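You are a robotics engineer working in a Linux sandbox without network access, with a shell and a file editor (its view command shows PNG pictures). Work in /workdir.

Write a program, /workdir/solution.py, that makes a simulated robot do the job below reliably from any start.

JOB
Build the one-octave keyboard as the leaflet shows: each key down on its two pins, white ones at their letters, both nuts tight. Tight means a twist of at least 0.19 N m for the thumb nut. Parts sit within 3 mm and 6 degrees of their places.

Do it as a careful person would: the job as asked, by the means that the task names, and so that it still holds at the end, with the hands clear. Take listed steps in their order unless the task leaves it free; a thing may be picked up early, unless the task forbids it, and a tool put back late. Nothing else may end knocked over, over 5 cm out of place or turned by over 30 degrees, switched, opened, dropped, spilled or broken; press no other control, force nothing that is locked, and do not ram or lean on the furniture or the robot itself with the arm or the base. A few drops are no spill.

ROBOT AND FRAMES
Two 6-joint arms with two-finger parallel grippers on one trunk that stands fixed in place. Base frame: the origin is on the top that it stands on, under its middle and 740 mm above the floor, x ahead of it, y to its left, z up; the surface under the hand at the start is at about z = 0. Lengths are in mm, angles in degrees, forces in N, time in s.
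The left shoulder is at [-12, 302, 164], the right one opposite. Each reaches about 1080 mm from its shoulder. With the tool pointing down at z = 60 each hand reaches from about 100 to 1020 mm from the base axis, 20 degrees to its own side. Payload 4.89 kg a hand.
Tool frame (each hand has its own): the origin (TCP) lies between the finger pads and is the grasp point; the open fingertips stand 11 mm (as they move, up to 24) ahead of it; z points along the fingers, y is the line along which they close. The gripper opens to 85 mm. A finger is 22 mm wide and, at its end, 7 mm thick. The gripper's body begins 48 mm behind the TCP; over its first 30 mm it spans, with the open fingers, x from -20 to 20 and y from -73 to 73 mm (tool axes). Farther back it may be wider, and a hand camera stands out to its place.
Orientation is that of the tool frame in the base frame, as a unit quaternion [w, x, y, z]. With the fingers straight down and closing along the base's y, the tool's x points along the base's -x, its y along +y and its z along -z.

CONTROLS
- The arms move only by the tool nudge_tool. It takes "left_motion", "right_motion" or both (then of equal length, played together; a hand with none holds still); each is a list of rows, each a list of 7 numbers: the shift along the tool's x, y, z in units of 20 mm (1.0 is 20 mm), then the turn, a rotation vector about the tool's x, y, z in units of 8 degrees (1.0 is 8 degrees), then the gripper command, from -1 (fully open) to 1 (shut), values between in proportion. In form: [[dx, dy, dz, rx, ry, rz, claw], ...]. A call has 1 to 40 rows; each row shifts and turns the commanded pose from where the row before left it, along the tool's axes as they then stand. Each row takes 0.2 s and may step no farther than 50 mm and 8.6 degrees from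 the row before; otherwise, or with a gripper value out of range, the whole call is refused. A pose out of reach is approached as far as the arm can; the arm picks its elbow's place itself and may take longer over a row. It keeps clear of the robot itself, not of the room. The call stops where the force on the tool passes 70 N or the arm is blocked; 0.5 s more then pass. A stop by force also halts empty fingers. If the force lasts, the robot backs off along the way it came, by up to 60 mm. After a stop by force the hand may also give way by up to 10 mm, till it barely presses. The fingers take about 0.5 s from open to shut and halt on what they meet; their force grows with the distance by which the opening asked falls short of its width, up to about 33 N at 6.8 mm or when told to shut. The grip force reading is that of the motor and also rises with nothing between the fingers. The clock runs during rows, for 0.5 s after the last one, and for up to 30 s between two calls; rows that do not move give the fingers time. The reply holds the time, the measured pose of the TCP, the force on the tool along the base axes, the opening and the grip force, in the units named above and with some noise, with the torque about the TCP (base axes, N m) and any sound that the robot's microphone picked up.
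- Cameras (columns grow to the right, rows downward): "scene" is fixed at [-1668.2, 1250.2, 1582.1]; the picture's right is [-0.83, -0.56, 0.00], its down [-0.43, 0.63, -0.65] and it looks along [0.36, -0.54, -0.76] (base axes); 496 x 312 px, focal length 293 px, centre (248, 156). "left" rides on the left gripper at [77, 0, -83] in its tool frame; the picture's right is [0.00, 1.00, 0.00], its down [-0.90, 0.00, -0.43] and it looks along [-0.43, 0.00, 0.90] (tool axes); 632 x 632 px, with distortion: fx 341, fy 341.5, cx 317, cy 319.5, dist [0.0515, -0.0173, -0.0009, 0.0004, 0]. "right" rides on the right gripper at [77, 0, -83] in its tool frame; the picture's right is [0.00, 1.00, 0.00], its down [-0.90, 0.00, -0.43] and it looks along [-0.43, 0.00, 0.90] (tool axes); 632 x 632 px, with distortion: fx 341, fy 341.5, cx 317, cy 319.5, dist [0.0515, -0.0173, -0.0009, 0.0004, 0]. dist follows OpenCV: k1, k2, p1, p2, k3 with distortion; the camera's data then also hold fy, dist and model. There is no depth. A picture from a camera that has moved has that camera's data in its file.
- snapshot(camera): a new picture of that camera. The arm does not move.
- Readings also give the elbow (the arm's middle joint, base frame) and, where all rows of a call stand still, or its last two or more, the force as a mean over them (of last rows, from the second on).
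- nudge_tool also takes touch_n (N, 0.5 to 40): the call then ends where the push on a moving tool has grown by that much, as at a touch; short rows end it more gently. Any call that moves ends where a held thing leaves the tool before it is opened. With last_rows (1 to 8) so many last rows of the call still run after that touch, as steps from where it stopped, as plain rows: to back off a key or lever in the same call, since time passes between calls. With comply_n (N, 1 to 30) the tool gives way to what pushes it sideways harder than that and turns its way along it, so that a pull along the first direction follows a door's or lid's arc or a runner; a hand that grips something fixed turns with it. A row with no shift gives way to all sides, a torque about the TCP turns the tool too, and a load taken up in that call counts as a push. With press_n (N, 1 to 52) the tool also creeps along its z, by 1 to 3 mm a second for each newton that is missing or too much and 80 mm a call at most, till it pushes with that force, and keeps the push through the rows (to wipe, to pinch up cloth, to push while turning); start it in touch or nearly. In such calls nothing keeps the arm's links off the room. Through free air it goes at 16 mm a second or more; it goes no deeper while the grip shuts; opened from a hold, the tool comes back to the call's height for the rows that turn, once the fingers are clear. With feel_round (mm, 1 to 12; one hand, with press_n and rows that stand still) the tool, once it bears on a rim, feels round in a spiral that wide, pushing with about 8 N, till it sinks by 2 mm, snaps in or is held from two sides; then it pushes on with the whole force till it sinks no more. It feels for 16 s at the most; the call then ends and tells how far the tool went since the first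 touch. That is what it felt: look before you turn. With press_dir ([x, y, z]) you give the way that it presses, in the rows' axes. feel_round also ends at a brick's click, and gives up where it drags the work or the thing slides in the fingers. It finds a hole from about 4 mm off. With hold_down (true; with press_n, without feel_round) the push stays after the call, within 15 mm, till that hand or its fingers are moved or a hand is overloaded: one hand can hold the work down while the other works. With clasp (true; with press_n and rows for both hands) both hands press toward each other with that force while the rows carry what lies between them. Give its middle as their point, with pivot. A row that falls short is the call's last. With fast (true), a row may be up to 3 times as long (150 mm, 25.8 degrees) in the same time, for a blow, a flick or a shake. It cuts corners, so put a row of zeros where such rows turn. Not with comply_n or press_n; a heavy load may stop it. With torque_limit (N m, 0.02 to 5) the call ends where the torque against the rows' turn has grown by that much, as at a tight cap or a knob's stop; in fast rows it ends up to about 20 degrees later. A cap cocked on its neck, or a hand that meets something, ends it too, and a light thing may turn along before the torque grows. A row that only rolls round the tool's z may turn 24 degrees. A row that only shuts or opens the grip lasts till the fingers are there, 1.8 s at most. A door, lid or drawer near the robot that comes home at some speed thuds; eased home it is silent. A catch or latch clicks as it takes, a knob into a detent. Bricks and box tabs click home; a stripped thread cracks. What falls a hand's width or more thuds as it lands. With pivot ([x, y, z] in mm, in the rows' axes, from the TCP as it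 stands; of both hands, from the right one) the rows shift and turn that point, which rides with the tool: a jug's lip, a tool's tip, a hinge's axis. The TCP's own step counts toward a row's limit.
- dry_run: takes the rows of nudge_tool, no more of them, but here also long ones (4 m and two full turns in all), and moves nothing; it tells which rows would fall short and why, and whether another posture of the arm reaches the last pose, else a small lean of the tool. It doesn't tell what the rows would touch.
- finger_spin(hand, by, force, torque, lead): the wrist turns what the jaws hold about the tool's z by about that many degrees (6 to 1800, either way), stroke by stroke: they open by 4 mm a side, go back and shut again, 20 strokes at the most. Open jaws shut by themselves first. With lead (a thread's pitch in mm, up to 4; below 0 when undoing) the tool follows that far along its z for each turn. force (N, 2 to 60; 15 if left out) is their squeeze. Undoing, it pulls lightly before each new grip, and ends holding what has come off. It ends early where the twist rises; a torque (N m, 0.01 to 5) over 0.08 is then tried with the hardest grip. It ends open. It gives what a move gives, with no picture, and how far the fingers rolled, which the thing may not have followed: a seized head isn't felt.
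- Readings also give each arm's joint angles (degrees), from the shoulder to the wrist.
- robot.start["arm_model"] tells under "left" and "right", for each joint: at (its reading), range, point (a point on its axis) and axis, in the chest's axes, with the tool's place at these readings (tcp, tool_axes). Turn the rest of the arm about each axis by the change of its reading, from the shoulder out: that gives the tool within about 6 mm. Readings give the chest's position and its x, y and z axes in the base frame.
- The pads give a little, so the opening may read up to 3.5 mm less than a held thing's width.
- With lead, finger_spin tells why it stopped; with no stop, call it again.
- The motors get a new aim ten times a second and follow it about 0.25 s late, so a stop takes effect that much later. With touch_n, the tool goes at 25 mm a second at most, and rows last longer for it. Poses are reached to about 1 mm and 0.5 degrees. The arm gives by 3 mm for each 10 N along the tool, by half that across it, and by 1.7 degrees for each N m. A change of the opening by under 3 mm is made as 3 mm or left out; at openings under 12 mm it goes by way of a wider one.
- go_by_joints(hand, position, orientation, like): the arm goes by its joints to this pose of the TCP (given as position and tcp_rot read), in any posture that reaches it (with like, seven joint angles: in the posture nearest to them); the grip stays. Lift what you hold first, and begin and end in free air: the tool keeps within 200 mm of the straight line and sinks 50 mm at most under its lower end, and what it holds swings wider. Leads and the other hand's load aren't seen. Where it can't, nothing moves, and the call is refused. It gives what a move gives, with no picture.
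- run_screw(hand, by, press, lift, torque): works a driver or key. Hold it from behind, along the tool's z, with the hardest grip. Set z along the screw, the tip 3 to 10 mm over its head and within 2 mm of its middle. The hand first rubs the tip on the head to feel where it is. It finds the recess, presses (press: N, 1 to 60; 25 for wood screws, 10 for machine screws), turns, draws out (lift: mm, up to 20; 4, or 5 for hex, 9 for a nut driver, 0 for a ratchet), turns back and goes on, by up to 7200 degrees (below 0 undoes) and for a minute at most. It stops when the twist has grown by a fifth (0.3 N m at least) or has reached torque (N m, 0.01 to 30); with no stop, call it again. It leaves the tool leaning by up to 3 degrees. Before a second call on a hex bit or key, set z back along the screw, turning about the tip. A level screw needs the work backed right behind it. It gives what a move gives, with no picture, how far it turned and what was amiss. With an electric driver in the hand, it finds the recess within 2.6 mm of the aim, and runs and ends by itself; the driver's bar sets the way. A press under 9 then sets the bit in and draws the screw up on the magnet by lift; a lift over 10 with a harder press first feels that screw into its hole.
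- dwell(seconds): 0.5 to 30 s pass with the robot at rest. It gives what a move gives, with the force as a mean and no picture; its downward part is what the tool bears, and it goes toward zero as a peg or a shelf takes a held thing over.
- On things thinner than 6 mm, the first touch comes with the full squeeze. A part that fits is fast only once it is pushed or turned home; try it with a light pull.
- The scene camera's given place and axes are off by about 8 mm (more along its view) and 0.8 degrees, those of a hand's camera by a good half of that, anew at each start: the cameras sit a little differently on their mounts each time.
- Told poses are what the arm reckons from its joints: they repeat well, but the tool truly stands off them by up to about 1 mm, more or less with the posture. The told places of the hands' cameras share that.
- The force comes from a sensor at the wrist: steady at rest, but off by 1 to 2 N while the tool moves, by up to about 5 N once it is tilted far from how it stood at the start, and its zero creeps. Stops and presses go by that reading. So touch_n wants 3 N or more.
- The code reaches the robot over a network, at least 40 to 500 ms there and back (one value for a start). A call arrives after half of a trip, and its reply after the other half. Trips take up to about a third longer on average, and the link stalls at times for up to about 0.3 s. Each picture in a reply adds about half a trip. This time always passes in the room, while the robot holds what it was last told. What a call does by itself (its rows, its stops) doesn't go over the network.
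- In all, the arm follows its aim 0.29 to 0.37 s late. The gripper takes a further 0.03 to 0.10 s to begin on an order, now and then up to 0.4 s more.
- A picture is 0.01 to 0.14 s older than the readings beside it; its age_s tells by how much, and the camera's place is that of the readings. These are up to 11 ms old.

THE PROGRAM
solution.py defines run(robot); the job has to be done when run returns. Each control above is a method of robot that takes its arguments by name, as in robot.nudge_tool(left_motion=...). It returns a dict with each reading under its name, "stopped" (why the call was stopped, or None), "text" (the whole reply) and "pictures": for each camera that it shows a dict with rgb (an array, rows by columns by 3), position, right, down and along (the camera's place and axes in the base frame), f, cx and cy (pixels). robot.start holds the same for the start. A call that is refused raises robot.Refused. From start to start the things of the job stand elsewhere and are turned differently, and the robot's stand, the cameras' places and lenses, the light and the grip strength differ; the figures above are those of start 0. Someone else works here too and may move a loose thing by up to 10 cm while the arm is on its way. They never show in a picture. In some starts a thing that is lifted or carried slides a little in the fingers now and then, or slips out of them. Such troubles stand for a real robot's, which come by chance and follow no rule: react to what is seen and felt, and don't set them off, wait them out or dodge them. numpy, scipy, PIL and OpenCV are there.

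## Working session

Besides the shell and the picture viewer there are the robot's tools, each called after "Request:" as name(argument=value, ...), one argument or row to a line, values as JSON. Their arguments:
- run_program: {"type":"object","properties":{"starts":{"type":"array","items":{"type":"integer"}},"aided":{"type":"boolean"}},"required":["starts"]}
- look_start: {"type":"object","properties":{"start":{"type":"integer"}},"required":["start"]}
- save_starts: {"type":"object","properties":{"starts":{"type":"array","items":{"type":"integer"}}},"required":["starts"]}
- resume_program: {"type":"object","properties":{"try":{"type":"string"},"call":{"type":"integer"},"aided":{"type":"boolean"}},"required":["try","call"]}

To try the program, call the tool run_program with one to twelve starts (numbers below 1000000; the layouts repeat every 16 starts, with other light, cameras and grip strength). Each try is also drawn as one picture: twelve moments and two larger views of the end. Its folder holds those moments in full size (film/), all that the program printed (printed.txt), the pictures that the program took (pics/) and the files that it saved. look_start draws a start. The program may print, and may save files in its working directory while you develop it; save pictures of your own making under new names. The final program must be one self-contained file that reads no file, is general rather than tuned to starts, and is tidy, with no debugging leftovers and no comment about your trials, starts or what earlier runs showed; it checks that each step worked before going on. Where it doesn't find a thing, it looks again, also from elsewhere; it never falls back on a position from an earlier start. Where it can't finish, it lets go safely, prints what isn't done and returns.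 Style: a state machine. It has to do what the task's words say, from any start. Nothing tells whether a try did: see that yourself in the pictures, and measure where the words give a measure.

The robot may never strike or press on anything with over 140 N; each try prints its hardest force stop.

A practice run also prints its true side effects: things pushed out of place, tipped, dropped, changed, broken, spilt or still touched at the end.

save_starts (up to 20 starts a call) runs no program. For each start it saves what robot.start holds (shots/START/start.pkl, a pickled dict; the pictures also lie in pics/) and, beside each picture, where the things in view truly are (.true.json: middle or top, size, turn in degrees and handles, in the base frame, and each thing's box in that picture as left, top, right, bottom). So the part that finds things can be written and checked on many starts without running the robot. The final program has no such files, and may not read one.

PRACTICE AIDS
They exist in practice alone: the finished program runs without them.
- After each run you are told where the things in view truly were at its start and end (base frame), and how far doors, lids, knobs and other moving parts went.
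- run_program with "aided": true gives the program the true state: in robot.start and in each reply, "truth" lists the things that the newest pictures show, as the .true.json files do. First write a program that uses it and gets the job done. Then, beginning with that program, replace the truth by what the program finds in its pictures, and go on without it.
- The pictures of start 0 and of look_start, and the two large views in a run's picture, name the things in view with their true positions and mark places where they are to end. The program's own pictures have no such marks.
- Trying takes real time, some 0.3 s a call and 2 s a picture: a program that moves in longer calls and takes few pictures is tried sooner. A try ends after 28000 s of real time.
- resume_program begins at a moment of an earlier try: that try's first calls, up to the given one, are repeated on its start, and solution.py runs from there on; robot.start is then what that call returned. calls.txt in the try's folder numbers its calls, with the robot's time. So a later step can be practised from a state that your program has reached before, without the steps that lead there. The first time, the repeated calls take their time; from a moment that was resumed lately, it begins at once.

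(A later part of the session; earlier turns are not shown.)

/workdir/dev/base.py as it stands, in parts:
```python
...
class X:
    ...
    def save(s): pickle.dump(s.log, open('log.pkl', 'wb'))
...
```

```bash
cd /workdir; sed -n '/check the left nut/,$p' runs/028_start406/log.txt | cut -c1-260 | head -90; ls runs/028_start406/pics | wc -l; ls runs/028_start406/pics | sed -n '1,3p'; grep -n "scan" runs/028_start406/log.txt | head -12 | cut -c1-250
```

```text
190 check the left nut 0.96 1.0 [-0.58 -0.08  1.19  0.07  0.24  0.  ] [1.19]
190 ===== the right nut 432.1
194 scan 200 -150 [ 200.1 -150.4] [595, 596] nut(74,123) sharp(244,280) sharp(347,247) sharp(331,210) key(232,172) key(371,-507) C(271,-240) A(320,-287) D(320,-449) E(325,-332) F(257,-183) B(378,-391) sharp(379,131)
194 ===== the right nut 435.6
198 plan right nut [ 74.88 123.98   6.5 ] [ 0.    0.   27.07  0.   -0.    0.  ] False 0.0
201 pre-grasp 0.19 [-5.82 -5.45 -0.01]
201 TROUBLE the part is not where it was seen
201 ===== the right nut 451.2
213 seek nut 69.06 118.52
213 found None
225 seek nut 69.06 -21.48
225 found (90, array([385.56,  76.05,  84.09]), array([  0.77,  -1.76, 168.97]))
225 ===== the right nut 479.3
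229 plan left nut [385.56  76.05  84.09] [ 0.    0.   27.07  0.   -0.    0.  ] True 1.13
232 pre-grasp 0.04 [ 0.7  -0.09  3.43]
232 TROUBLE the part is not where it was seen
232 ===== the right nut 501.3
244 seek nut 384.92 76.42
244 frame 0.8 0.55 [-0.1   0.19  0.19  0.03]
244 found None
256 seek nut 384.92 -63.58
256 frame 0.82 0.56 [ 0.12 -0.41  0.06 -0.02]
256 found None
268 seek nut 384.92 216.42
268 found None
282 seek nut 254.92 76.42
282 frame 0.93 0.84 [-0.23  0.78  0.23  0.16]
282 found (90, array([383.39,  77.38,  96.28]), array([  -1.75,   -2.81, -167.02]))
282 ===== the right nut 569.0
286 plan left nut [383.39  77.38  96.28] [ 0.    0.   32.07  0.   -0.    0.  ] True -1.77
289 pre-grasp 0.03 [-3.36 -0.03  0.13]
289 TROUBLE the part is not where it was seen
289 ===== the right nut 590.6
301 seek nut 386.66 78.16
301 frame 0.81 0.55 [ 0.01 -0.44  0.42 -0.14]
301 found None
313 seek nut 386.66 -61.84
313 frame 0.82 0.56 [ 0.18 -0.14  0.06 -0.01]
313 found None
325 seek nut 386.66 218.16
325 found None
337 seek nut 256.66 78.16
337 frame 0.89 0.76 [-0.25  0.28  0.21  0.04]
337 found None
349 seek nut 496.66 78.16
349 frame 0.86 0.44 [ 0.19 -0.54  0.25  0.02]
349 found None
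349 ===== the right nut 672.4
353 scan 200 -150 [ 200.2 -149.9] [595, 596] sharp(244,280) sharp(347,247) sharp(332,210) key(233,173) key(371,-507) C(271,-239) A(319,-287) D(320,-449) E(325,-332) F(257,-183) B(378,-391) sharp(380,130)
359 scan 200 100 [199.4 100. ] [595, 596] sharp(233,173) sharp(244,280) sharp(347,247) sharp(332,210) key(371,-507) C(271,-239) A(319,-287) D(320,-449) E(325,-332) F(257,-183) B(378,-391) sharp(380,130)
363 scan 130 -250 [ 150.  -274.9] [595, 596] sharp(233,173) sharp(244,280) sharp(347,247) sharp(332,210) key(371,-507) C(271,-239) A(319,-287) D(320,-449) E(325,-332) F(257,-183) B(378,-391) sharp(380,130)
369 scan 130 200 [198.9 250.7] [595, 596] sharp(233,173) sharp(244,280) sharp(347,247) sharp(332,210) key(371,-507) C(271,-239) A(319,-287) D(320,-449) E(325,-332) F(257,-183) B(378,-391) sharp(380,130)
373 scan 330 -24.89 [329.8 -25.4] [595, 596] sharp(233,173) sharp(244,280) sharp(347,247) sharp(332,210) key(371,-507) C(271,-239) A(319,-287) D(320,-449) E(325,-332) F(257,-183) B(378,-391) sharp(380,130)
379 scan 330 -224.89 [ 330.1 -224.7] [595, 596] G(398,-504) sharp(233,173) sharp(244,280) sharp(347,247) sharp(332,210) C(271,-239) A(319,-287) D(320,-449) E(325,-332) F(257,-183) B(378,-391) sharp(380,130)
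385 scan 330 175.11 [329.  174.8] [595, 596] G(398,-504) sharp(233,173) sharp(244,280) sharp(347,247) sharp(332,210) C(271,-239) A(319,-287) D(320,-449) E(325,-332) F(257,-183) B(378,-391) sharp(380,130)
391 scan 330 -424.89 [ 330.  -425.6] [595, 596] G(398,-504) sharp(233,173) sharp(244,280) sharp(347,247) sharp(332,210) C(271,-239) A(319,-287) D(320,-449) E(325,-332) F(257,-183) B(378,-391) sharp(380,130)
397 scan 330 375.11 [330.1 374.8] [595, 596] G(398,-504) sharp(233,173) sharp(244,280) sharp(347,247) sharp(332,210) C(271,-239) A(319,-287) D(320,-449) E(325,-332) F(257,-183) B(378,-391) sharp(380,130)
401 scan 200 -24.89 [199.1 -24.9] [595, 596] G(398,-504) sharp(233,173) sharp(244,280) sharp(347,247) sharp(332,210) C(271,-239) A(319,-287) D(320,-449) E(325,-332) F(257,-183) B(378,-391) sharp(380,130)
407 scan 200 -224.89 [ 200.  -249.9] [595, 596] G(398,-504) sharp(233,173) sharp(244,280) sharp(347,247) sharp(332,210) C(271,-239) A(319,-287) D(320,-449) E(325,-332) F(257,-183) B(378,-391) sharp(380,130)
411 scan 200 175.11 [199.8 174.7] [595, 596] G(398,-504) sharp(233,173) sharp(244,280) sharp(347,247) sharp(332,210) C(271,-239) A(319,-287) D(320,-449) E(325,-332) F(257,-183) B(378,-391) sharp(380,130)
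415 scan 200 -424.89 [ 250.1 -374.9] [595, 596] G(398,-504) sharp(233,173) sharp(244,280) sharp(347,247) sharp(332,210) C(271,-239) A(319,-287) D(320,-449) E(325,-332) F(257,-183) B(378,-391) sharp(380,130)
421 scan 200 375.11 [201.1 350.4] [595, 596] G(398,-504) sharp(244,280) sharp(347,247) sharp(332,210) C(271,-239) A(319,-287) D(320,-449) E(325,-332) F(257,-183) B(378,-391) sharp(380,130)
425 scan 450 275.11 [450.  275.5] [595, 596] G(398,-504) sharp(244,280) sharp(347,247) sharp(332,210) C(271,-239) A(319,-287) D(320,-449) E(325,-332) F(257,-183) B(378,-391) sharp(380,130)
431 scan 450 -324.89 [ 449.9 -325.5] [595, 596] G(398,-504) sharp(244,280) sharp(347,247) sharp(332,210) C(271,-239) A(319,-287) D(320,-449) E(325,-332) F(257,-183) B(378,-391) sharp(380,130)
443 seek nut 200 -150
443 frame 0.85 0.81 [-0.24  0.36  0.03 -0.01]
443 found None
455 seek nut 200 100
455 frame 0.86 0.78 [0.15 0.65 0.54 0.1 ]
455 found None
467 seek nut 130 -250
467 found None
481 seek nut 130 200
481 found None
493 seek nut 330 -24.89
493 frame 0.97 0.79 [ 0.08 -0.58 -0.18 -0.13]
493 found None
507 seek nut 330 -224.89
507 found None
521 seek nut 330 175.11
521 found None
535 seek nut 330 -424.89
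535 found None
549 seek nut 330 375.11
549 found None
561 seek nut 200 -24.89
561 frame 0.85 0.76 [-0.06 -0.12 -0.08 -0.03]
561 found None
575 seek nut 200 -224.89
575 found None
404
000_left.json
000_left.png
000_right.json
5:30 scan 310 -206.65 [ 309.9 -206.3] [595, 596] C(271,-240) A(320,-287) D(320,-449) E(325,-332) F(257,-183) B(378,-391) nut(138,2) sharp(379,131)
6:34 scan 310 -386.65 [ 309.6 -386.5] [595, 596] key(371,-507) C(271,-240) A(320,-287) D(320,-449) E(325,-332) F(257,-183) B(378,-391) nut(138,2) sharp(379,131)
8:56 scan 310 173.35 [311.  173.9] [595, 596] sharp(244,280) sharp(347,247) sharp(331,210) felt rail(229,361) key(232,172) key(234,460) key(371,-507) C(271,-240) A(320,-287) D(320,-449) E(325,-332) F(257,-183) B(378,-391) nut(138,2) sharp(379,131)
9:60 scan 310 353.35 [310.2 352.7] [595, 596] stop rail(263,408) sharp(244,280) sharp(347,247) sharp(331,210) felt rail(229,361) key(232,172) key(371,-507) C(271,-240) A(320,-287) D(320,-449) E(325,-332) F(257,-183) B(378,-391) nut(138,2) sharp(379,1
64:194 scan 200 -150 [ 200.1 -150.4] [595, 596] nut(74,123) sharp(244,280) sharp(347,247) sharp(331,210) key(232,172) key(371,-507) C(271,-240) A(320,-287) D(320,-449) E(325,-332) F(257,-183) B(378,-391) sharp(379,131)
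110:353 scan 200 -150 [ 200.2 -149.9] [595, 596] sharp(244,280) sharp(347,247) sharp(332,210) key(233,173) key(371,-507) C(271,-239) A(319,-287) D(320,-449) E(325,-332) F(257,-183) B(378,-391) sharp(380,130)
111:359 scan 200 100 [199.4 100. ] [595, 596] sharp(233,173) sharp(244,280) sharp(347,247) sharp(332,210) key(371,-507) C(271,-239) A(319,-287) D(320,-449) E(325,-332) F(257,-183) B(378,-391) sharp(380,130)
112:363 scan 130 -250 [ 150.  -274.9] [595, 596] sharp(233,173) sharp(244,280) sharp(347,247) sharp(332,210) key(371,-507) C(271,-239) A(319,-287) D(320,-449) E(325,-332) F(257,-183) B(378,-391) sharp(380,130)
113:369 scan 130 200 [198.9 250.7] [595, 596] sharp(233,173) sharp(244,280) sharp(347,247) sharp(332,210) key(371,-507) C(271,-239) A(319,-287) D(320,-449) E(325,-332) F(257,-183) B(378,-391) sharp(380,130)
114:373 scan 330 -24.89 [329.8 -25.4] [595, 596] sharp(233,173) sharp(244,280) sharp(347,247) sharp(332,210) key(371,-507) C(271,-239) A(319,-287) D(320,-449) E(325,-332) F(257,-183) B(378,-391) sharp(380,130)
115:379 scan 330 -224.89 [ 330.1 -224.7] [595, 596] G(398,-504) sharp(233,173) sharp(244,280) sharp(347,247) sharp(332,210) C(271,-239) A(319,-287) D(320,-449) E(325,-332) F(257,-183) B(378,-391) sharp(380,130)
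116:385 scan 330 175.11 [329.  174.8] [595, 596] G(398,-504) sharp(233,173) sharp(244,280) sharp(347,247) sharp(332,210) C(271,-239) A(319,-287) D(320,-449) E(325,-332) F(257,-183) B(378,-391) sharp(380,130)
```

View /workdir/runs/028_start406/film.png

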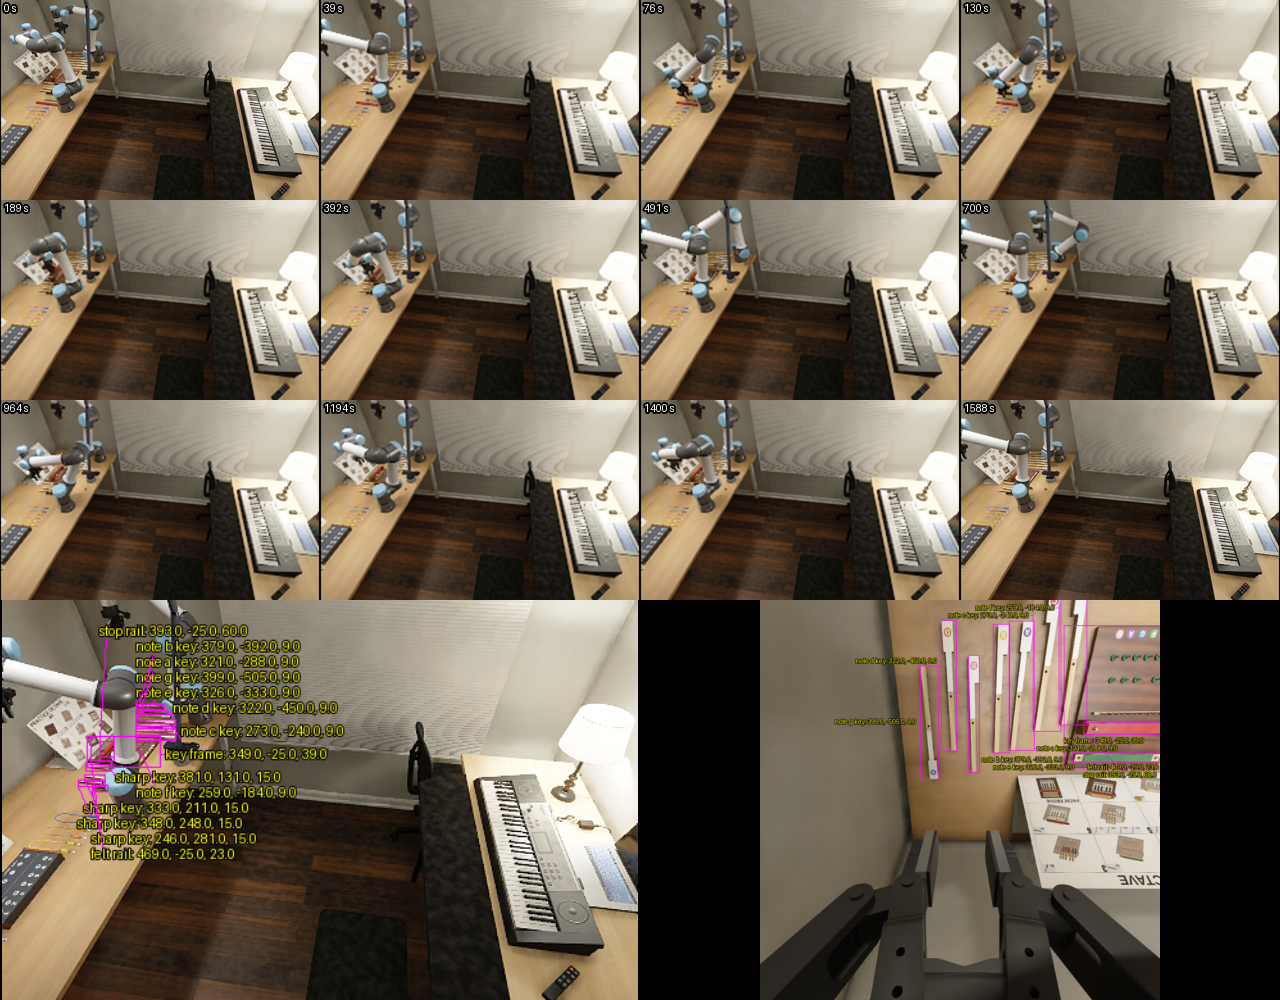

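```bash
cd /workdir; ls runs/028_start406/pics/*.png | sed -n '25,55p' | xargs -n1 basename | tr '\n' ' '; grep -n "snapshot" runs/028_start406/calls.txt | sed -n '25,55p' | cut -d: -f2 | awk '{printf "%s ",$1}'; echo; grep -n "def seek" -A45 src/e_job.py; grep -n "def look_around" -A40 src/d_arm.py
```

```text
125_left.png 128_left.png 134_left.png 138_left.png 142_left.png 148_left.png 156_left.png 159_left.png 164_left.png 169_left.png 172_left.png 218_left.png 221_left.png 226_left.png 233_right.png 239_right.png 243_right.png 246_right.png 252_right.png 255_right.png 258_right.png 266_left.png 272_left.png 275_left.png 278_left.png 285_left.png 288_left.png 291_left.png 297_left.png 300_left.png 303_left.png 116 119 124 131 134 139 143 146 187 190 194 201 207 210 213 219 222 225 232 238 241 244 250 253 256 262 265 268 276 279 282 
192:    def seek(self, kind, x, y):
193-        """Looks from three sides for a part, however it may lie near this place. Returns whether it is found."""
194-        views = self.rig.look_around(x, y, 230, STEREO)
195-        log("seek", kind, x, y); save_seek(self, kind, views)
196-        if np.hypot(*(self.frame.middle[:2] - (x, y))) < 200:
197-            self.follow_frame(views)
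198-        for other in list(self.loose):
199-            if support(views, other, self.around(other))[1] > 0.6:
200-                if fit(views, other, self.around(other), reaches=(5, 3, 2))[0] < 0.5:
201-                    log("gone", other.kind, other.middle)
202-                    self.lose(other)
203-        found = False
204-        for view in views:
205-            for part in find_parts(view, self.around()):
206-                if self.lacks(part.kind) and lies_flat(views, part, self.around()):
207-                    log("flat", part.kind, part.middle)
208-                    self.loose.append(part)
209-                    found |= part.kind == kind
210-        self.rig.make_room(self.laid_out())
211-        seats = [seat for seat in self.seats if seat.kind == kind and not seat.filled]
212-        known = [Thing(SHAPES["frame"], self.frame.pose), *self.loose]
213-        known += [Thing(seat.shape, self.frame.pose @ seat.pose) for seat in self.seats if seat.filled]
214-        part = None if found else find_stray(views, kind, known, [self.frame.pose @ seat.pose for seat in seats])
215-        log("found", part and (part.shape.roll, part.middle, to_step(part.pose)[3:]))
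216-        seat = part and next((seat for seat in seats if seat.takes(part, self.frame)), None)
217-        if seat:
218-            self.fill(seat)
219-        elif part:
220-            self.loose.append(part)
221-        return found or part is not None
222-
223-    def calibrate(self, arm):
224-        """Finds the true mount of an arm's camera from four views of the frame."""
225-        centre = apply(self.frame.pose, (-15, 0, 0))
226-        out = centre[:2] - arm.base[:2]
227-        x, y = arm.base[:2] + out * min(1.0, 800 / norm(out))
228-        arm.opening, views = 60, []
229-        for dx, dy, z, yaw in ((-20, 0, 160, 0), (-10, -20, 160, 70), (75, 0, 130, 0), (-10, 20, 160, -70)):
230-            options = []
231-            for ahead, aside, turn in itertools.product((0, 25, 50, 75), (0, 35, 70), {yaw, 0.7 * yaw, 0.4 * yaw}):
232-                tool = pose(x + dx + ahead, y + dy + arm.side * aside, z, turn) @ DOWN
233-                options.append((self.rig.strain(arm, tool) + 0.5 * (ahead + aside + abs(yaw - turn)), arm, tool))
234-            self.rig.travel(*self.rig.best_in_reach(options))
235-            views.append(arm.look())
236-        quality, _ = fit(views, self.frame, reaches=(22, 15, 10, 6, 4, 2.5, 2), calibrate=True)
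237-        log("calibrated", arm.name, quality, to_step(arm.mount), self.frame.pose[:3, 3], yaw_of(self.frame.pose))
391:    def look_around(self, x, y, z, offsets=((0, 0),), arms=None):
392-        """Pictures from some offsets round this place, or round the nearest one that a hand comes to with ease."""
393-        x, options = np.clip(x, 150, LEAFLET_X - 50), []
394-        shifts = sorted(itertools.product(range(-100, 151, 25), range(-350, 351, 25)), key=norm)
395-        for (dx, dy), arm in itertools.product(shifts, arms or self.arms):
396-            tools = [pose(x + dx + ahead, y + dy + left, z) @ DOWN for ahead, left in offsets]
397-            cost = 0.5 * np.hypot(dx, dy) + 0.05 * norm((x, y, z) - arm.base) + 0.04 * apart(arm.tool, tools[0])
398-            if len(options) < 20 or cost < options[-1][0]:
399-                options.append((cost + max(self.strain(arm, tool) for tool in tools), arm, tools))
400-                options = sorted(options, key=lambda option: option[0])[:20]
401-        for _, arm, tools in options:
402-            if self.reaches(arm, *tools):
403-                arm.opening, views = LOOK_OPENING, []
404-                for tool in tools:
405-                    self.travel(arm, tool)
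406-                    views.append(arm.look())
407-                return views
408-        raise Trouble("no hand can look there")
```

```bash
cd /workdir; python3 - <<'E'
from PIL import Image, ImageDraw
import glob
fs=sorted(glob.glob('runs/028_start406/pics/*.png'))
snaps=[l.split()[0] for l in open('runs/028_start406/calls.txt') if 'snapshot' in l]
fs=[f for f in fs if not f.split('/')[-1].startswith('000')]
fs.sort(key=lambda f:int(f.split('/')[-1].split('_')[0]))
print(len(fs),len(snaps))
m=dict(zip(snaps,fs))
im=Image.new('RGB',(1896,1264))
for i,c in enumerate(('194','201','207','210','213','219')):
    p=Image.open(m[c]).resize((632,632)); ImageDraw.Draw(p).text((5,5),c+' '+m[c].split('/')[-1],fill='red'); im.paste(p,(632*(i%3),632*(i//3)))
im.save('v/a.png')
E
```

```text
199 199
```

View /workdir/v/a.png

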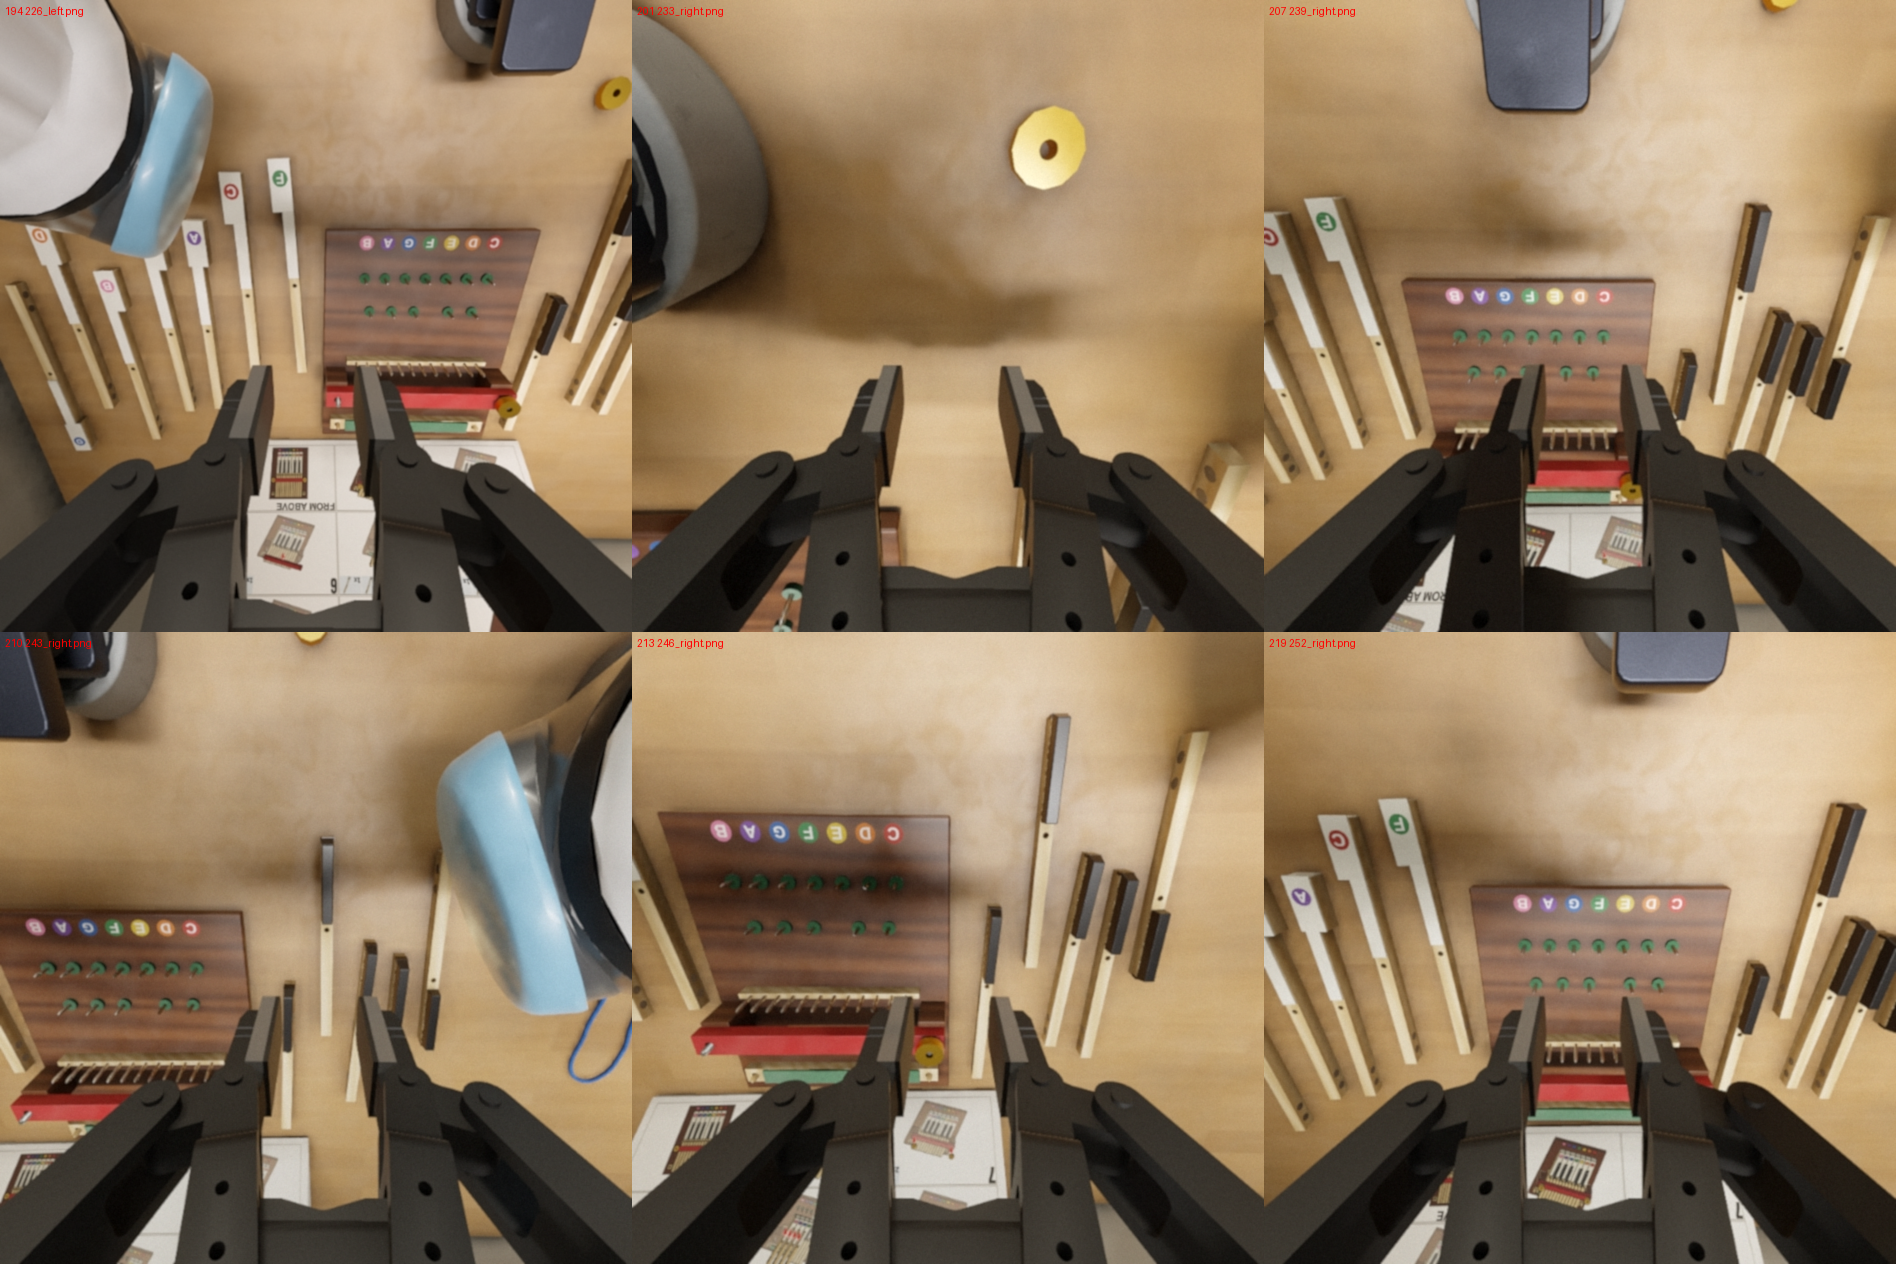

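```bash
cd /workdir; sed -n '/^def find_parts/,/^def lies_flat/p' src/c_vision.py; sed -n '/^def lies_flat/,/^def find_in_hand/p' src/c_vision.py | head -150; grep -n "^def \|^class " src/c_vision.py
```

```text
def find_parts(view, others):
    """The parts that lie upright on the table."""
    pixels = dark_spots(view, 2.8, 60)
    found = []
    for kind in ("key", "felt rail", "stop rail", "nut"):
        if kind == "nut":
            places = [pose(*point[:2]) for point in view.on_level(pixels, 13)]
            places = [place for place in places if looks_like_nut(view, place)]
        else:
            places = guesses(view, kind, pixels, 0.55)
        for place in places[:24]:
            part = Thing(SHAPES[kind], place)
            if fit([view], part, others, reaches=(4, 2.5))[0] < 0.6:
                continue
            if kind == "key":
                part.shape = SHAPES.get(kind_of_key(view, part.pose))
            if part.shape is None or (kind == "nut" and not looks_like_nut(view, part.pose)):
                continue
            quality, share = fit([view], part, others, reaches=(2.5, 2))
            if quality > (0.9 if kind == "nut" else 0.7) and share > 0.45 and part.middle[0] < LEAFLET_X + 80:
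                found.append((quality + 0.2 * share - 0.2 * (part.kind == "key"), part))
    parts = []
    for _, part in sorted(found, key=lambda pair: -pair[0]):
        if not any(overlap(part, other) for other in [*parts, *others]):
            parts.append(part)
    return parts


def merged(view, known, others):
    """The parts on the table after a new picture. A known one stays unless the picture speaks against it."""
    parts = find_parts(view, others)
    for old in known:
        rivals = [new for new in parts if overlap(new, old)]
        quality, share = fit([view], Thing(old.shape, old.pose), others, reaches=(4, 2.5))
        bars = [support([view], new, others)[0] - 0.1 + 0.4 * ((old.kind == "key") - (new.kind == "key"))
                for new in rivals]
        if quality > max([0.45, *bars]) or (share < 0.6 and not rivals):
            parts = [new for new in parts if new not in rivals] + [old]
    return parts


def lies_flat(views, part, others):
def lies_flat(views, part, others):
    """Whether the views agree that a part lies upright on the table."""
    free = Thing(part.shape, part.pose)
    quality, _ = fit(views, free, others, FREE)
    return quality > 0.7 and abs(free.middle[2] - part.middle[2]) < 2.5 and free.pose[2, 2] > 0.995


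def quick_scores(views, shape, places):
    """How well a shape's edges across it and along it show in the views, for many poses at once."""
    groups = np.flatnonzero(shape.crosswise), np.flatnonzero(~shape.crosswise)
    keep = np.concatenate([group[::1 + len(group) // 70] for group in groups])
    points, outward, face, tone = np.float32([shape.points, shape.outward, shape.face, shape.tone])[:, keep]
    sorts, scores = np.float32([shape.crosswise[keep], ~shape.crosswise[keep]]).T, []
    for batch in np.array_split(np.float32(places), 1 + len(places) // 1000):
        turns = batch[:, :3, :3].transpose(0, 2, 1)
        inner, outer = ((points + side * 2.2 * outward) @ turns + batch[:, None, :3, 3] for side in (-1, 1))
        total = count = 0
        for view in views:
            rays = np.float32(view.camera[:3, 3]) - inner
            facing = np.einsum("ijk,ijk->ij", rays, face @ turns) > 0.25 * norm(rays[:, :1], axis=2)
            pixels = view.project(inner), view.project(outer)
            change = sample(view.log, pixels[0]) - sample(view.log, pixels[1])
            change = np.where(tone.any(1), np.einsum("ijk,jk->ij", change, tone),
                              abs(change) @ np.float32([0.3] * 3) - 0.05)
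            seen = facing * sample(view.free, pixels[0]) * sample(view.free, pixels[1])
            total += ((change / 0.15).clip(-0.3, 1) * seen) @ sorts
            count += (0.7 * seen + 0.3 * facing) @ sorts
        scores.append(total / (count + 1))
    return np.concatenate(scores)


def distinct(places, scores, count):
    """The best poses, leaving out those close to a better one."""
    chosen = []
    for place in places[np.argsort(-scores.sum(1))[:100 * count]]:
        if len(chosen) < count and all(apart(place, other) > 7 or norm(place[:3, :3] - other[:3, :3]) > 0.5
                                       for other in chosen):
            chosen.append(place)
    return chosen


def find_near(views, thing, others, xs, ys, yaws):
    """Moves a thing to where it shows best, among these shifts and turns. Returns how well it does."""
    places = thing.pose @ np.array([pose(x, y, 0, yaw) for x in xs for y in ys for yaw in yaws])
    places = [thing.pose, *distinct(places, quick_scores(views, thing.shape, places), 5)]
    found = [Thing(thing.shape, place) for place in places]
    qualities = [fit(views, candidate, others, reaches=(8, 5, 3, 2))[0] for candidate in found]
    thing.pose = found[np.argmax(qualities)].pose
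    return max(qualities)


def clearances(points, things):
    """The distances of points from the table and these things."""
    return np.min([points[:, 2], *(thing.gaps(points) for thing in things)], 0)


def long_edges(views, others):
    """Long straight edges that the views agree on and that belong to no known thing: poses with x along them."""
    heights, shares = np.arange(2.0, 112, 2), np.linspace(0.05, 0.95, 10)[:, None]
    first, second = np.nonzero(abs(heights - heights[:, None]) < 70)
    found = []
    for view in views:
        grey = (view.log @ np.float32([0, 25, 25]) - 100).clip(0, 255).astype(np.uint8)
        segments = cv2.createLineSegmentDetector().detect(grey)[0].reshape(-1, 2, 2)
        free = sample(view.free, segments[:, :1] * (1 - shares) + segments[:, 1:] * shares) > 0.5
        segments = segments[free.mean(1) > 0.75]
        for segment in sorted(segments, key=lambda ends: -norm(ends[1] - ends[0]))[:60]:
            starts, stops = np.array([view.on_level(segment, z) for z in heights]).transpose(1, 0, 2)
            points = np.float32(starts[first, None] * (1 - shares) + stops[second, None] * shares)
            way = points[:, -1] - points[:, 0]
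            length = norm(way, axis=1)
            if length[0] < 40 or points[0, :, 0].min() > LEAFLET_X + 20:
                continue
            across = 1.6 * np.float32([-way[0, 1], way[0, 0], 0]) / length[0]
            flanks = [np.concatenate([sample(v.log, v.project(points + side * across)) for side in (-1, 1)], 2)
                      for v in views]
            flanks = np.array(flanks).reshape(len(views), *points.shape[:2], 2, 3)
            contrast = (flanks[..., 0, :] - flanks[..., 1, :]).mean(3)
            seen = np.array([sample(v.free, v.project(points)) for v in views])
            strength = ((abs(contrast) / 0.25).clip(0, 1) * seen).sum(2) / (seen.sum(2) + 1)
            unlike = abs(flanks - flanks[views.index(view)]).mean(4).min(3).clip(0, 0.5)
            unlike = (unlike * seen).sum(2) / (seen.sum(2) + 1)
            score = (strength - unlike).mean(0) * (abs(way[:, 2]) < 0.5 * length)
            for _ in range(3):
                best = score.argmax()
                if np.median(clearances(points[best], others)) > 2:
                    x, y, z = way[best] / length[best]
                    found.append((score[best] + min(length[best], 150) / 1000,
                                  pose(*points[best].mean(0), *np.degrees([np.arctan2(y, x), -np.arcsin(z)]))))
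                score *= abs(first - first[best]) + abs(second - second[best]) > 5
    lines = []
    for _, place in sorted(found, key=lambda pair: -pair[0]):
        if all(norm(apply(inv(other) @ place, [(-30, 0, 0), (30, 0, 0)])[:, 1:], axis=1).max() > 3 for other in lines):
            lines.append(place)
    return lines


def bar_guesses(views, shape, others):
    """Keys or rails of this shape that lie anyhow along the views' long edges, the likeliest first."""
    x0, x1, y0, y1, z0, z1 = shape.boxes[0]
    turns = np.array([pose(0, 0, 0, yaw, 0, roll) @ pose(-(x0 + x1) / 2, -y, -z)
                      for roll in range(0, 360, 12) for yaw in (0, 180) for y in (y0, y1) for z in (z0, z1)])
    places = (np.array([np.eye(4), *long_edges(views, others)[:70]])[:, None] @ turns).reshape(-1, 4, 4)
    places = places[clearances(places[:, :3] @ (*Thing(shape, np.eye(4)).core, 1), others) > 3]
    places = places[np.argsort(-quick_scores(views, shape, places)[:, 1])[:300]]
    places = (places[:, None] @ np.array([pose(x) for x in np.arange(-110, 111, 3.0)])).reshape(-1, 4, 4)
    return [Thing(shape, place) for place in distinct(places, quick_scores(views, shape, places), 24)]


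def nut_guesses(views, others):
    """Nuts, either way up or on their rim, that rest on something where a view has a spot of brass."""
    nuts = []
    for view, (roll, yaws) in itertools.product(views, ((0, [0]), (180, [0]), (90, range(0, 360, 12)))):
        shape = rolled("nut", roll)
        offsets = np.array([pose(x, y, 0, yaw) for x in (-3, 0, 3) for y in (-3, 0, 3) for yaw in yaws])
        for pixel in dark_spots(view, 10, 7, [np.negative(BRASS)]):
            feet = np.vstack([view.on_level([pixel], z + shape.middle[2]) for z in range(0, 84, 4)])
            feet[:, 2] -= shape.middle[2]
            resting = (abs(clearances(feet, others) - 1) < 2.5) & (feet[:, 0] < LEAFLET_X + 20)
            if resting.any():
                places = np.concatenate([pose(*foot) @ offsets for foot in feet[resting]])
                places = distinct(places, quick_scores(views, shape, places), 3 if roll == 90 else 1)
                nuts += [Thing(shape, place) for place in places]
    return nuts


def sunk(part, others):
    """How deep a part would be in the table or in other things."""
    hull = part.shape.hull
    return -clearances(apply(part.pose, np.vstack([hull, hull * (1, 0, 0) + (0, 0, 8)])), others).min()


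def as_it_lies(part):
    """The part in the shape that has its upper face on top."""
    kind = part.kind
    if kind != "nut":
        roll = max((0, 90, 180, 270), key=lambda roll: (part.pose @ pose(roll=-roll))[2, 2])
        part = Thing(rolled(kind, roll), part.pose @ inv(rolled(kind, roll).turn))
    if kind == "stop rail" and part.shape.roll == 180:     # it is the same either way up
        part.shape = SHAPES[kind]
    on_table = part.pose[2, 2] > 0.995 and abs(part.middle[2] - part.shape.middle[2]) < 2.5
    if on_table and (part.shape.roll == 0 or kind == "nut"):
        part.pose = pose(*part.middle[:2], 0, yaw_of(part.pose)) @ pose(*-part.shape.middle[:2])
    return part


def find_stray(views, kind, others, hints):
    """A part that lies anyhow among the known things, or None."""
    shape = SHAPES[kind] if kind == "nut" else all_round(kind)
    guessed = nut_guesses(views, others) if kind == "nut" else bar_guesses(views, shape, others)
13:def sample(image, pixels):
19:class View:
69:class Match:
119:def fit(views, thing, others=(), freedom=ON_TABLE, reaches=(6, 4, 2.5, 2), calibrate=False):
136:def support(views, thing, others=()):
147:def dark_spots(view, radius, count, channels=np.eye(3)):
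157:def guesses(view, kind, pixels, least):
180:def colours(view, place, rows):
187:def looks_like_nut(view, place):
192:def kind_of_key(view, place):
216:def find_frame(view):
227:def overlap(a, b):
233:def find_parts(view, others):
261:def merged(view, known, others):
274:def lies_flat(views, part, others):
281:def quick_scores(views, shape, places):
305:def distinct(places, scores, count):
315:def find_near(views, thing, others, xs, ys, yaws):
325:def clearances(points, things):
330:def long_edges(views, others):
371:def bar_guesses(views, shape, others):
383:def nut_guesses(views, others):
400:def sunk(part, others):
406:def as_it_lies(part):
420:def find_stray(views, kind, others, hints):
433:def find_closely(view, part, others):
445:def find_in_hand(view, held, others=()):
```

```bash
cd /workdir; sed -n '/^class Rig/,/def look_around/p' src/d_arm.py; sed -n '/def scan/,/def seek/p' src/e_job.py
```

```text
class Rig:
    """The robot with its newest readings, and what keeps its arms clear of the room."""

    MAST = np.array([(0, 0, 0, 5, 0, 30, 42), (-20, 0, 80, -150, 0, 700, 16)], float)

    def __init__(self, robot, things):
        self.robot, self.readings, self.things = robot, robot.start, things
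        self.arms = [Arm(self, "right"), Arm(self, "left")]
        # How far the room is known to reach to each side; a wall may stand there.
        self.wall = {arm.side: max(abs(arm.base[1]) + 176, (arm.side * links[:, [1, 4]] + links[:, 6:]).max() + 26)
                     for arm in self.arms for links in [arm.posture(arm.tool)[0]]}

    def call(self, control, **arguments):
        self.readings = getattr(self.robot, control)(**arguments)
        return self.readings

    def other(self, arm):
        return self.arms[arm is self.arms[0]]

    def make_room(self, things):
        """The room reaches a little beyond the things on the table."""
        for side, thing in itertools.product(self.wall, things):
            self.wall[side] = max(self.wall[side], (side * apply(thing.pose, thing.shape.hull)[:, 1]).max() + 42)

    @staticmethod
    def parking(arm):
        return pose(arm.base[0] + 355, arm.base[1] + 6 * arm.side, 500) @ DOWN

    def gaps(self, arm, tool, load=None, idle=None):
        """Clearances of a tool pose: from what the robot does not heed, from what it does, from the leaflet,
        and of a raised load from the robot."""
        posture, other = arm.posture(tool), self.other(arm)
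        if posture is None:
            return -100.0, -100.0, 0.0, 0.0
        links, _, roll = posture
        points = arm.points(tool, load)
        foreign = np.vstack([self.MAST, other.posture(self.parking(other) if idle is None else idle)[0]])
        near = np.vstack([foreign, links[:4]])
        count = len(points) - (len(load.shape.hull) if load else 0)
        hand, held = np.split(rod_gaps(near, points), [count])
        aloft = points[count:, 2] > 50
        axes = np.linspace(links[:, :3], links[:, 3:6], 6, axis=1)
        robot = min(hand.min() + 5, *((rod_gaps(rods, axes[some].reshape(-1, 3)) - links[some, 6].repeat(6)).min()
                                      for rods, some in ((foreign, slice(3, 6)), (near, slice(6, 9)))))
        walls = min(wall - max((side * points[:, 1]).max(), (side * links[3:, [1, 4]] + links[3:, 6:]).max())
                    for side, wall in self.wall.items())
        table = (links[4:, [2, 5]] - links[4:, 6:]).min() - 40
        leaflet = np.maximum(0.79 * (LEAFLET_X + 0.78 * points[:, 2] - points[:, 0]), points[:, 2] - 270).min()
        room = min(walls, table, leaflet + 50, 3 * (174 - abs(roll)), *(held - np.where(aloft, 12, 6)))
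        return room, robot, leaflet, held[aloft].min(initial=100)

    def strain(self, arm, tool, load=None, idle=None):
        """Zero for a pose that is well clear, over 1000 for one that must not be taken."""
        room, robot, leaflet, held = self.gaps(arm, tool, load, idle)
        return (1000 * max(0, 6 - room, -robot) + max(0, 25 - room) + 20 * max(0, 36 - held) + max(0, 55 - held)
                + 50 * max(0, 24 - robot) + 0.2 * max(0, 38 - robot) ** 2 + 0.05 * max(0, 20 - leaflet) ** 2)

    def ascent(self, arm, tool, load=None, idle=None):
        """The corners of the way up to travel height from a pose. Close to the robot it first leads aside."""
        best, least = None, np.inf
        if apart(arm.lifted(tool, load), tool) < 3:
            return [tool]
        for far, angle, height in [(0, 0, 0), *itertools.product((35, 70, 110, 160), range(0, 360, 30), SLIDE_Z)]:
            if far > least:
                break
            low = arm.lifted(tool, load, height)
            aside = pose(*pose(yaw=angle)[:3, 0] * far) @ low
            top = arm.lifted(aside, load)
            slide = np.linspace(low, aside, 2 + far // 30)
            rise = np.linspace(aside, top, 4)[1:]
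            cost = far + 3 * max(self.strain(arm, step, load, idle) for step in [*slide, *rise])
            if cost < least and (far == 0 or all(thing.gaps(arm.points(step, load)).min() > 6
                                                 for thing in self.things() for step in slide)):
                best, least = [tool, low, aside, top] if far else [tool, top], cost
        if least > 3000 + 4 * self.strain(arm, tool, load, idle):
            raise Trouble(f"the {arm.name} arm has no free way up")
        return best

    def routes(self, arm, start, goal, load=None, idle=None):
        """Paths between two poses at travel height, the easiest first."""
        postures = [arm.posture(end) for end in (start, goal)]
        if None in postures:
            return
        yaw = yaw_of(start)
        turn = sum(postures[1][1:]) - sum(postures[0][1:])
        turn += wrap(yaw_of(goal) - yaw - turn)
        lean, last_lean = (pose(yaw=-yaw_of(end)) @ pose(*-end[:3, 3]) @ end for end in (start, goal))
        tilt = to_step(inv(lean) @ last_lean)
        limit = 1000 + 3 * self.strain(arm, start, load, idle)

        def through(*corners):
            path, strain = [], 0.0
            for a, b in zip(corners, corners[1:]):
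                count = int(max(norm(b[:3] - a[:3]) / 45, abs(b[3] - a[3]) * (abs(turn) + norm(tilt)) / 8)) + 1
                for x, y, z, share in np.linspace(a, b, count + 1)[1:]:
                    path.append(pose(x, y, z, yaw + share * turn) @ lean @ from_step(share * tilt))
                    strain += self.strain(arm, path[-1], load, idle) + 1
                    if strain > limit:
                        return np.inf, path
                path.append(None)
            return strain, path

        first, last = np.r_[start[:3, 3], 0], np.r_[goal[:3, 3], 1]
        options = [through(first, last)]
        if options[0][0] < len(options[0][1]) + 10 + 2 * self.strain(arm, goal, load, idle):
            yield options.pop()[1]
        for x, y, (a, b) in itertools.product((340, 410, 270, 480), np.linspace(first[1], last[1], 3),
                                              ((0, 1), (0, 0), (1, 1), (0.5, 0.5))):
            via = x, y, (first[2] + last[2]) / 2
            options.append(through(first, np.r_[via, a], *([np.r_[via, b]] if a != b else []), last))
        yield from (path for strain, path in sorted(options, key=lambda option: option[0])[:3] if strain < limit)

    def way(self, arm, goal, load=None, idle=None, lead=()):
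        """A path to a pose that the robot can follow after a leading one: up to travel height, across, and down."""
        here = [step for step in (arm.aim, *lead) if step is not None][-1]
        up, down = (self.ascent(arm, end, load, idle) for end in (here, goal))
        for route in self.routes(arm, up[-1], down[-1], load, idle):
            path = [*lead, *halting(up), *route, *halting(down[::-1])]
            if arm.can_follow(path):
                return path
        raise Trouble(f"the {arm.name} arm has no free way")

    def reaches(self, arm, *goals):
        """Whether an arm can go to these poses in turn."""
        self.park(self.other(arm))
        path = []
        try:
            for goal in goals:
                path = self.way(arm, goal, arm.load, lead=path)
        except Trouble:
            return False
        return True

    def best_in_reach(self, options):
        """Of options that begin with a cost, an arm and a pose, the cheapest one that the arm can go to."""
        for option in cheapest(options, 16):
            if self.reaches(*option[:2]):
                return option
        raise Trouble("no hand has a free way")

    def park(self, arm):
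        spot, idle = self.parking(arm), self.other(arm).tool
        if apart(arm.tool, spot) > 10:
            if arm.tool[0, 3] > 480:     # clear of the leaflet
                arm.move(arm.lifted(arm.aim, arm.load, 300))
            arm.move(*self.way(arm, spot, arm.load, idle))

    def travel(self, arm, goal):
        self.park(self.other(arm))
        arm.move(*self.way(arm, goal, arm.load))

    def look_around(self, x, y, z, offsets=((0, 0),), arms=None):
    def scan(self, x, y):
        """Brings the list of loose parts up to date with one picture."""
        view, = self.rig.look_around(x, y, 320)
        fixed = [self.frame] + [part for part in self.loose if part.astray]
        self.loose = merged(view, [part for part in self.loose if not part.astray], fixed) + fixed[1:]
        self.rig.make_room(self.laid_out())
        log("scan", x, y, view.tool[:2, 3], [*map(int, self.rig.wall.values())], " ".join("%s(%d,%d)" % (p.kind, *p.middle[:2]) for p in self.loose))

    def seek(self, kind, x, y):
```

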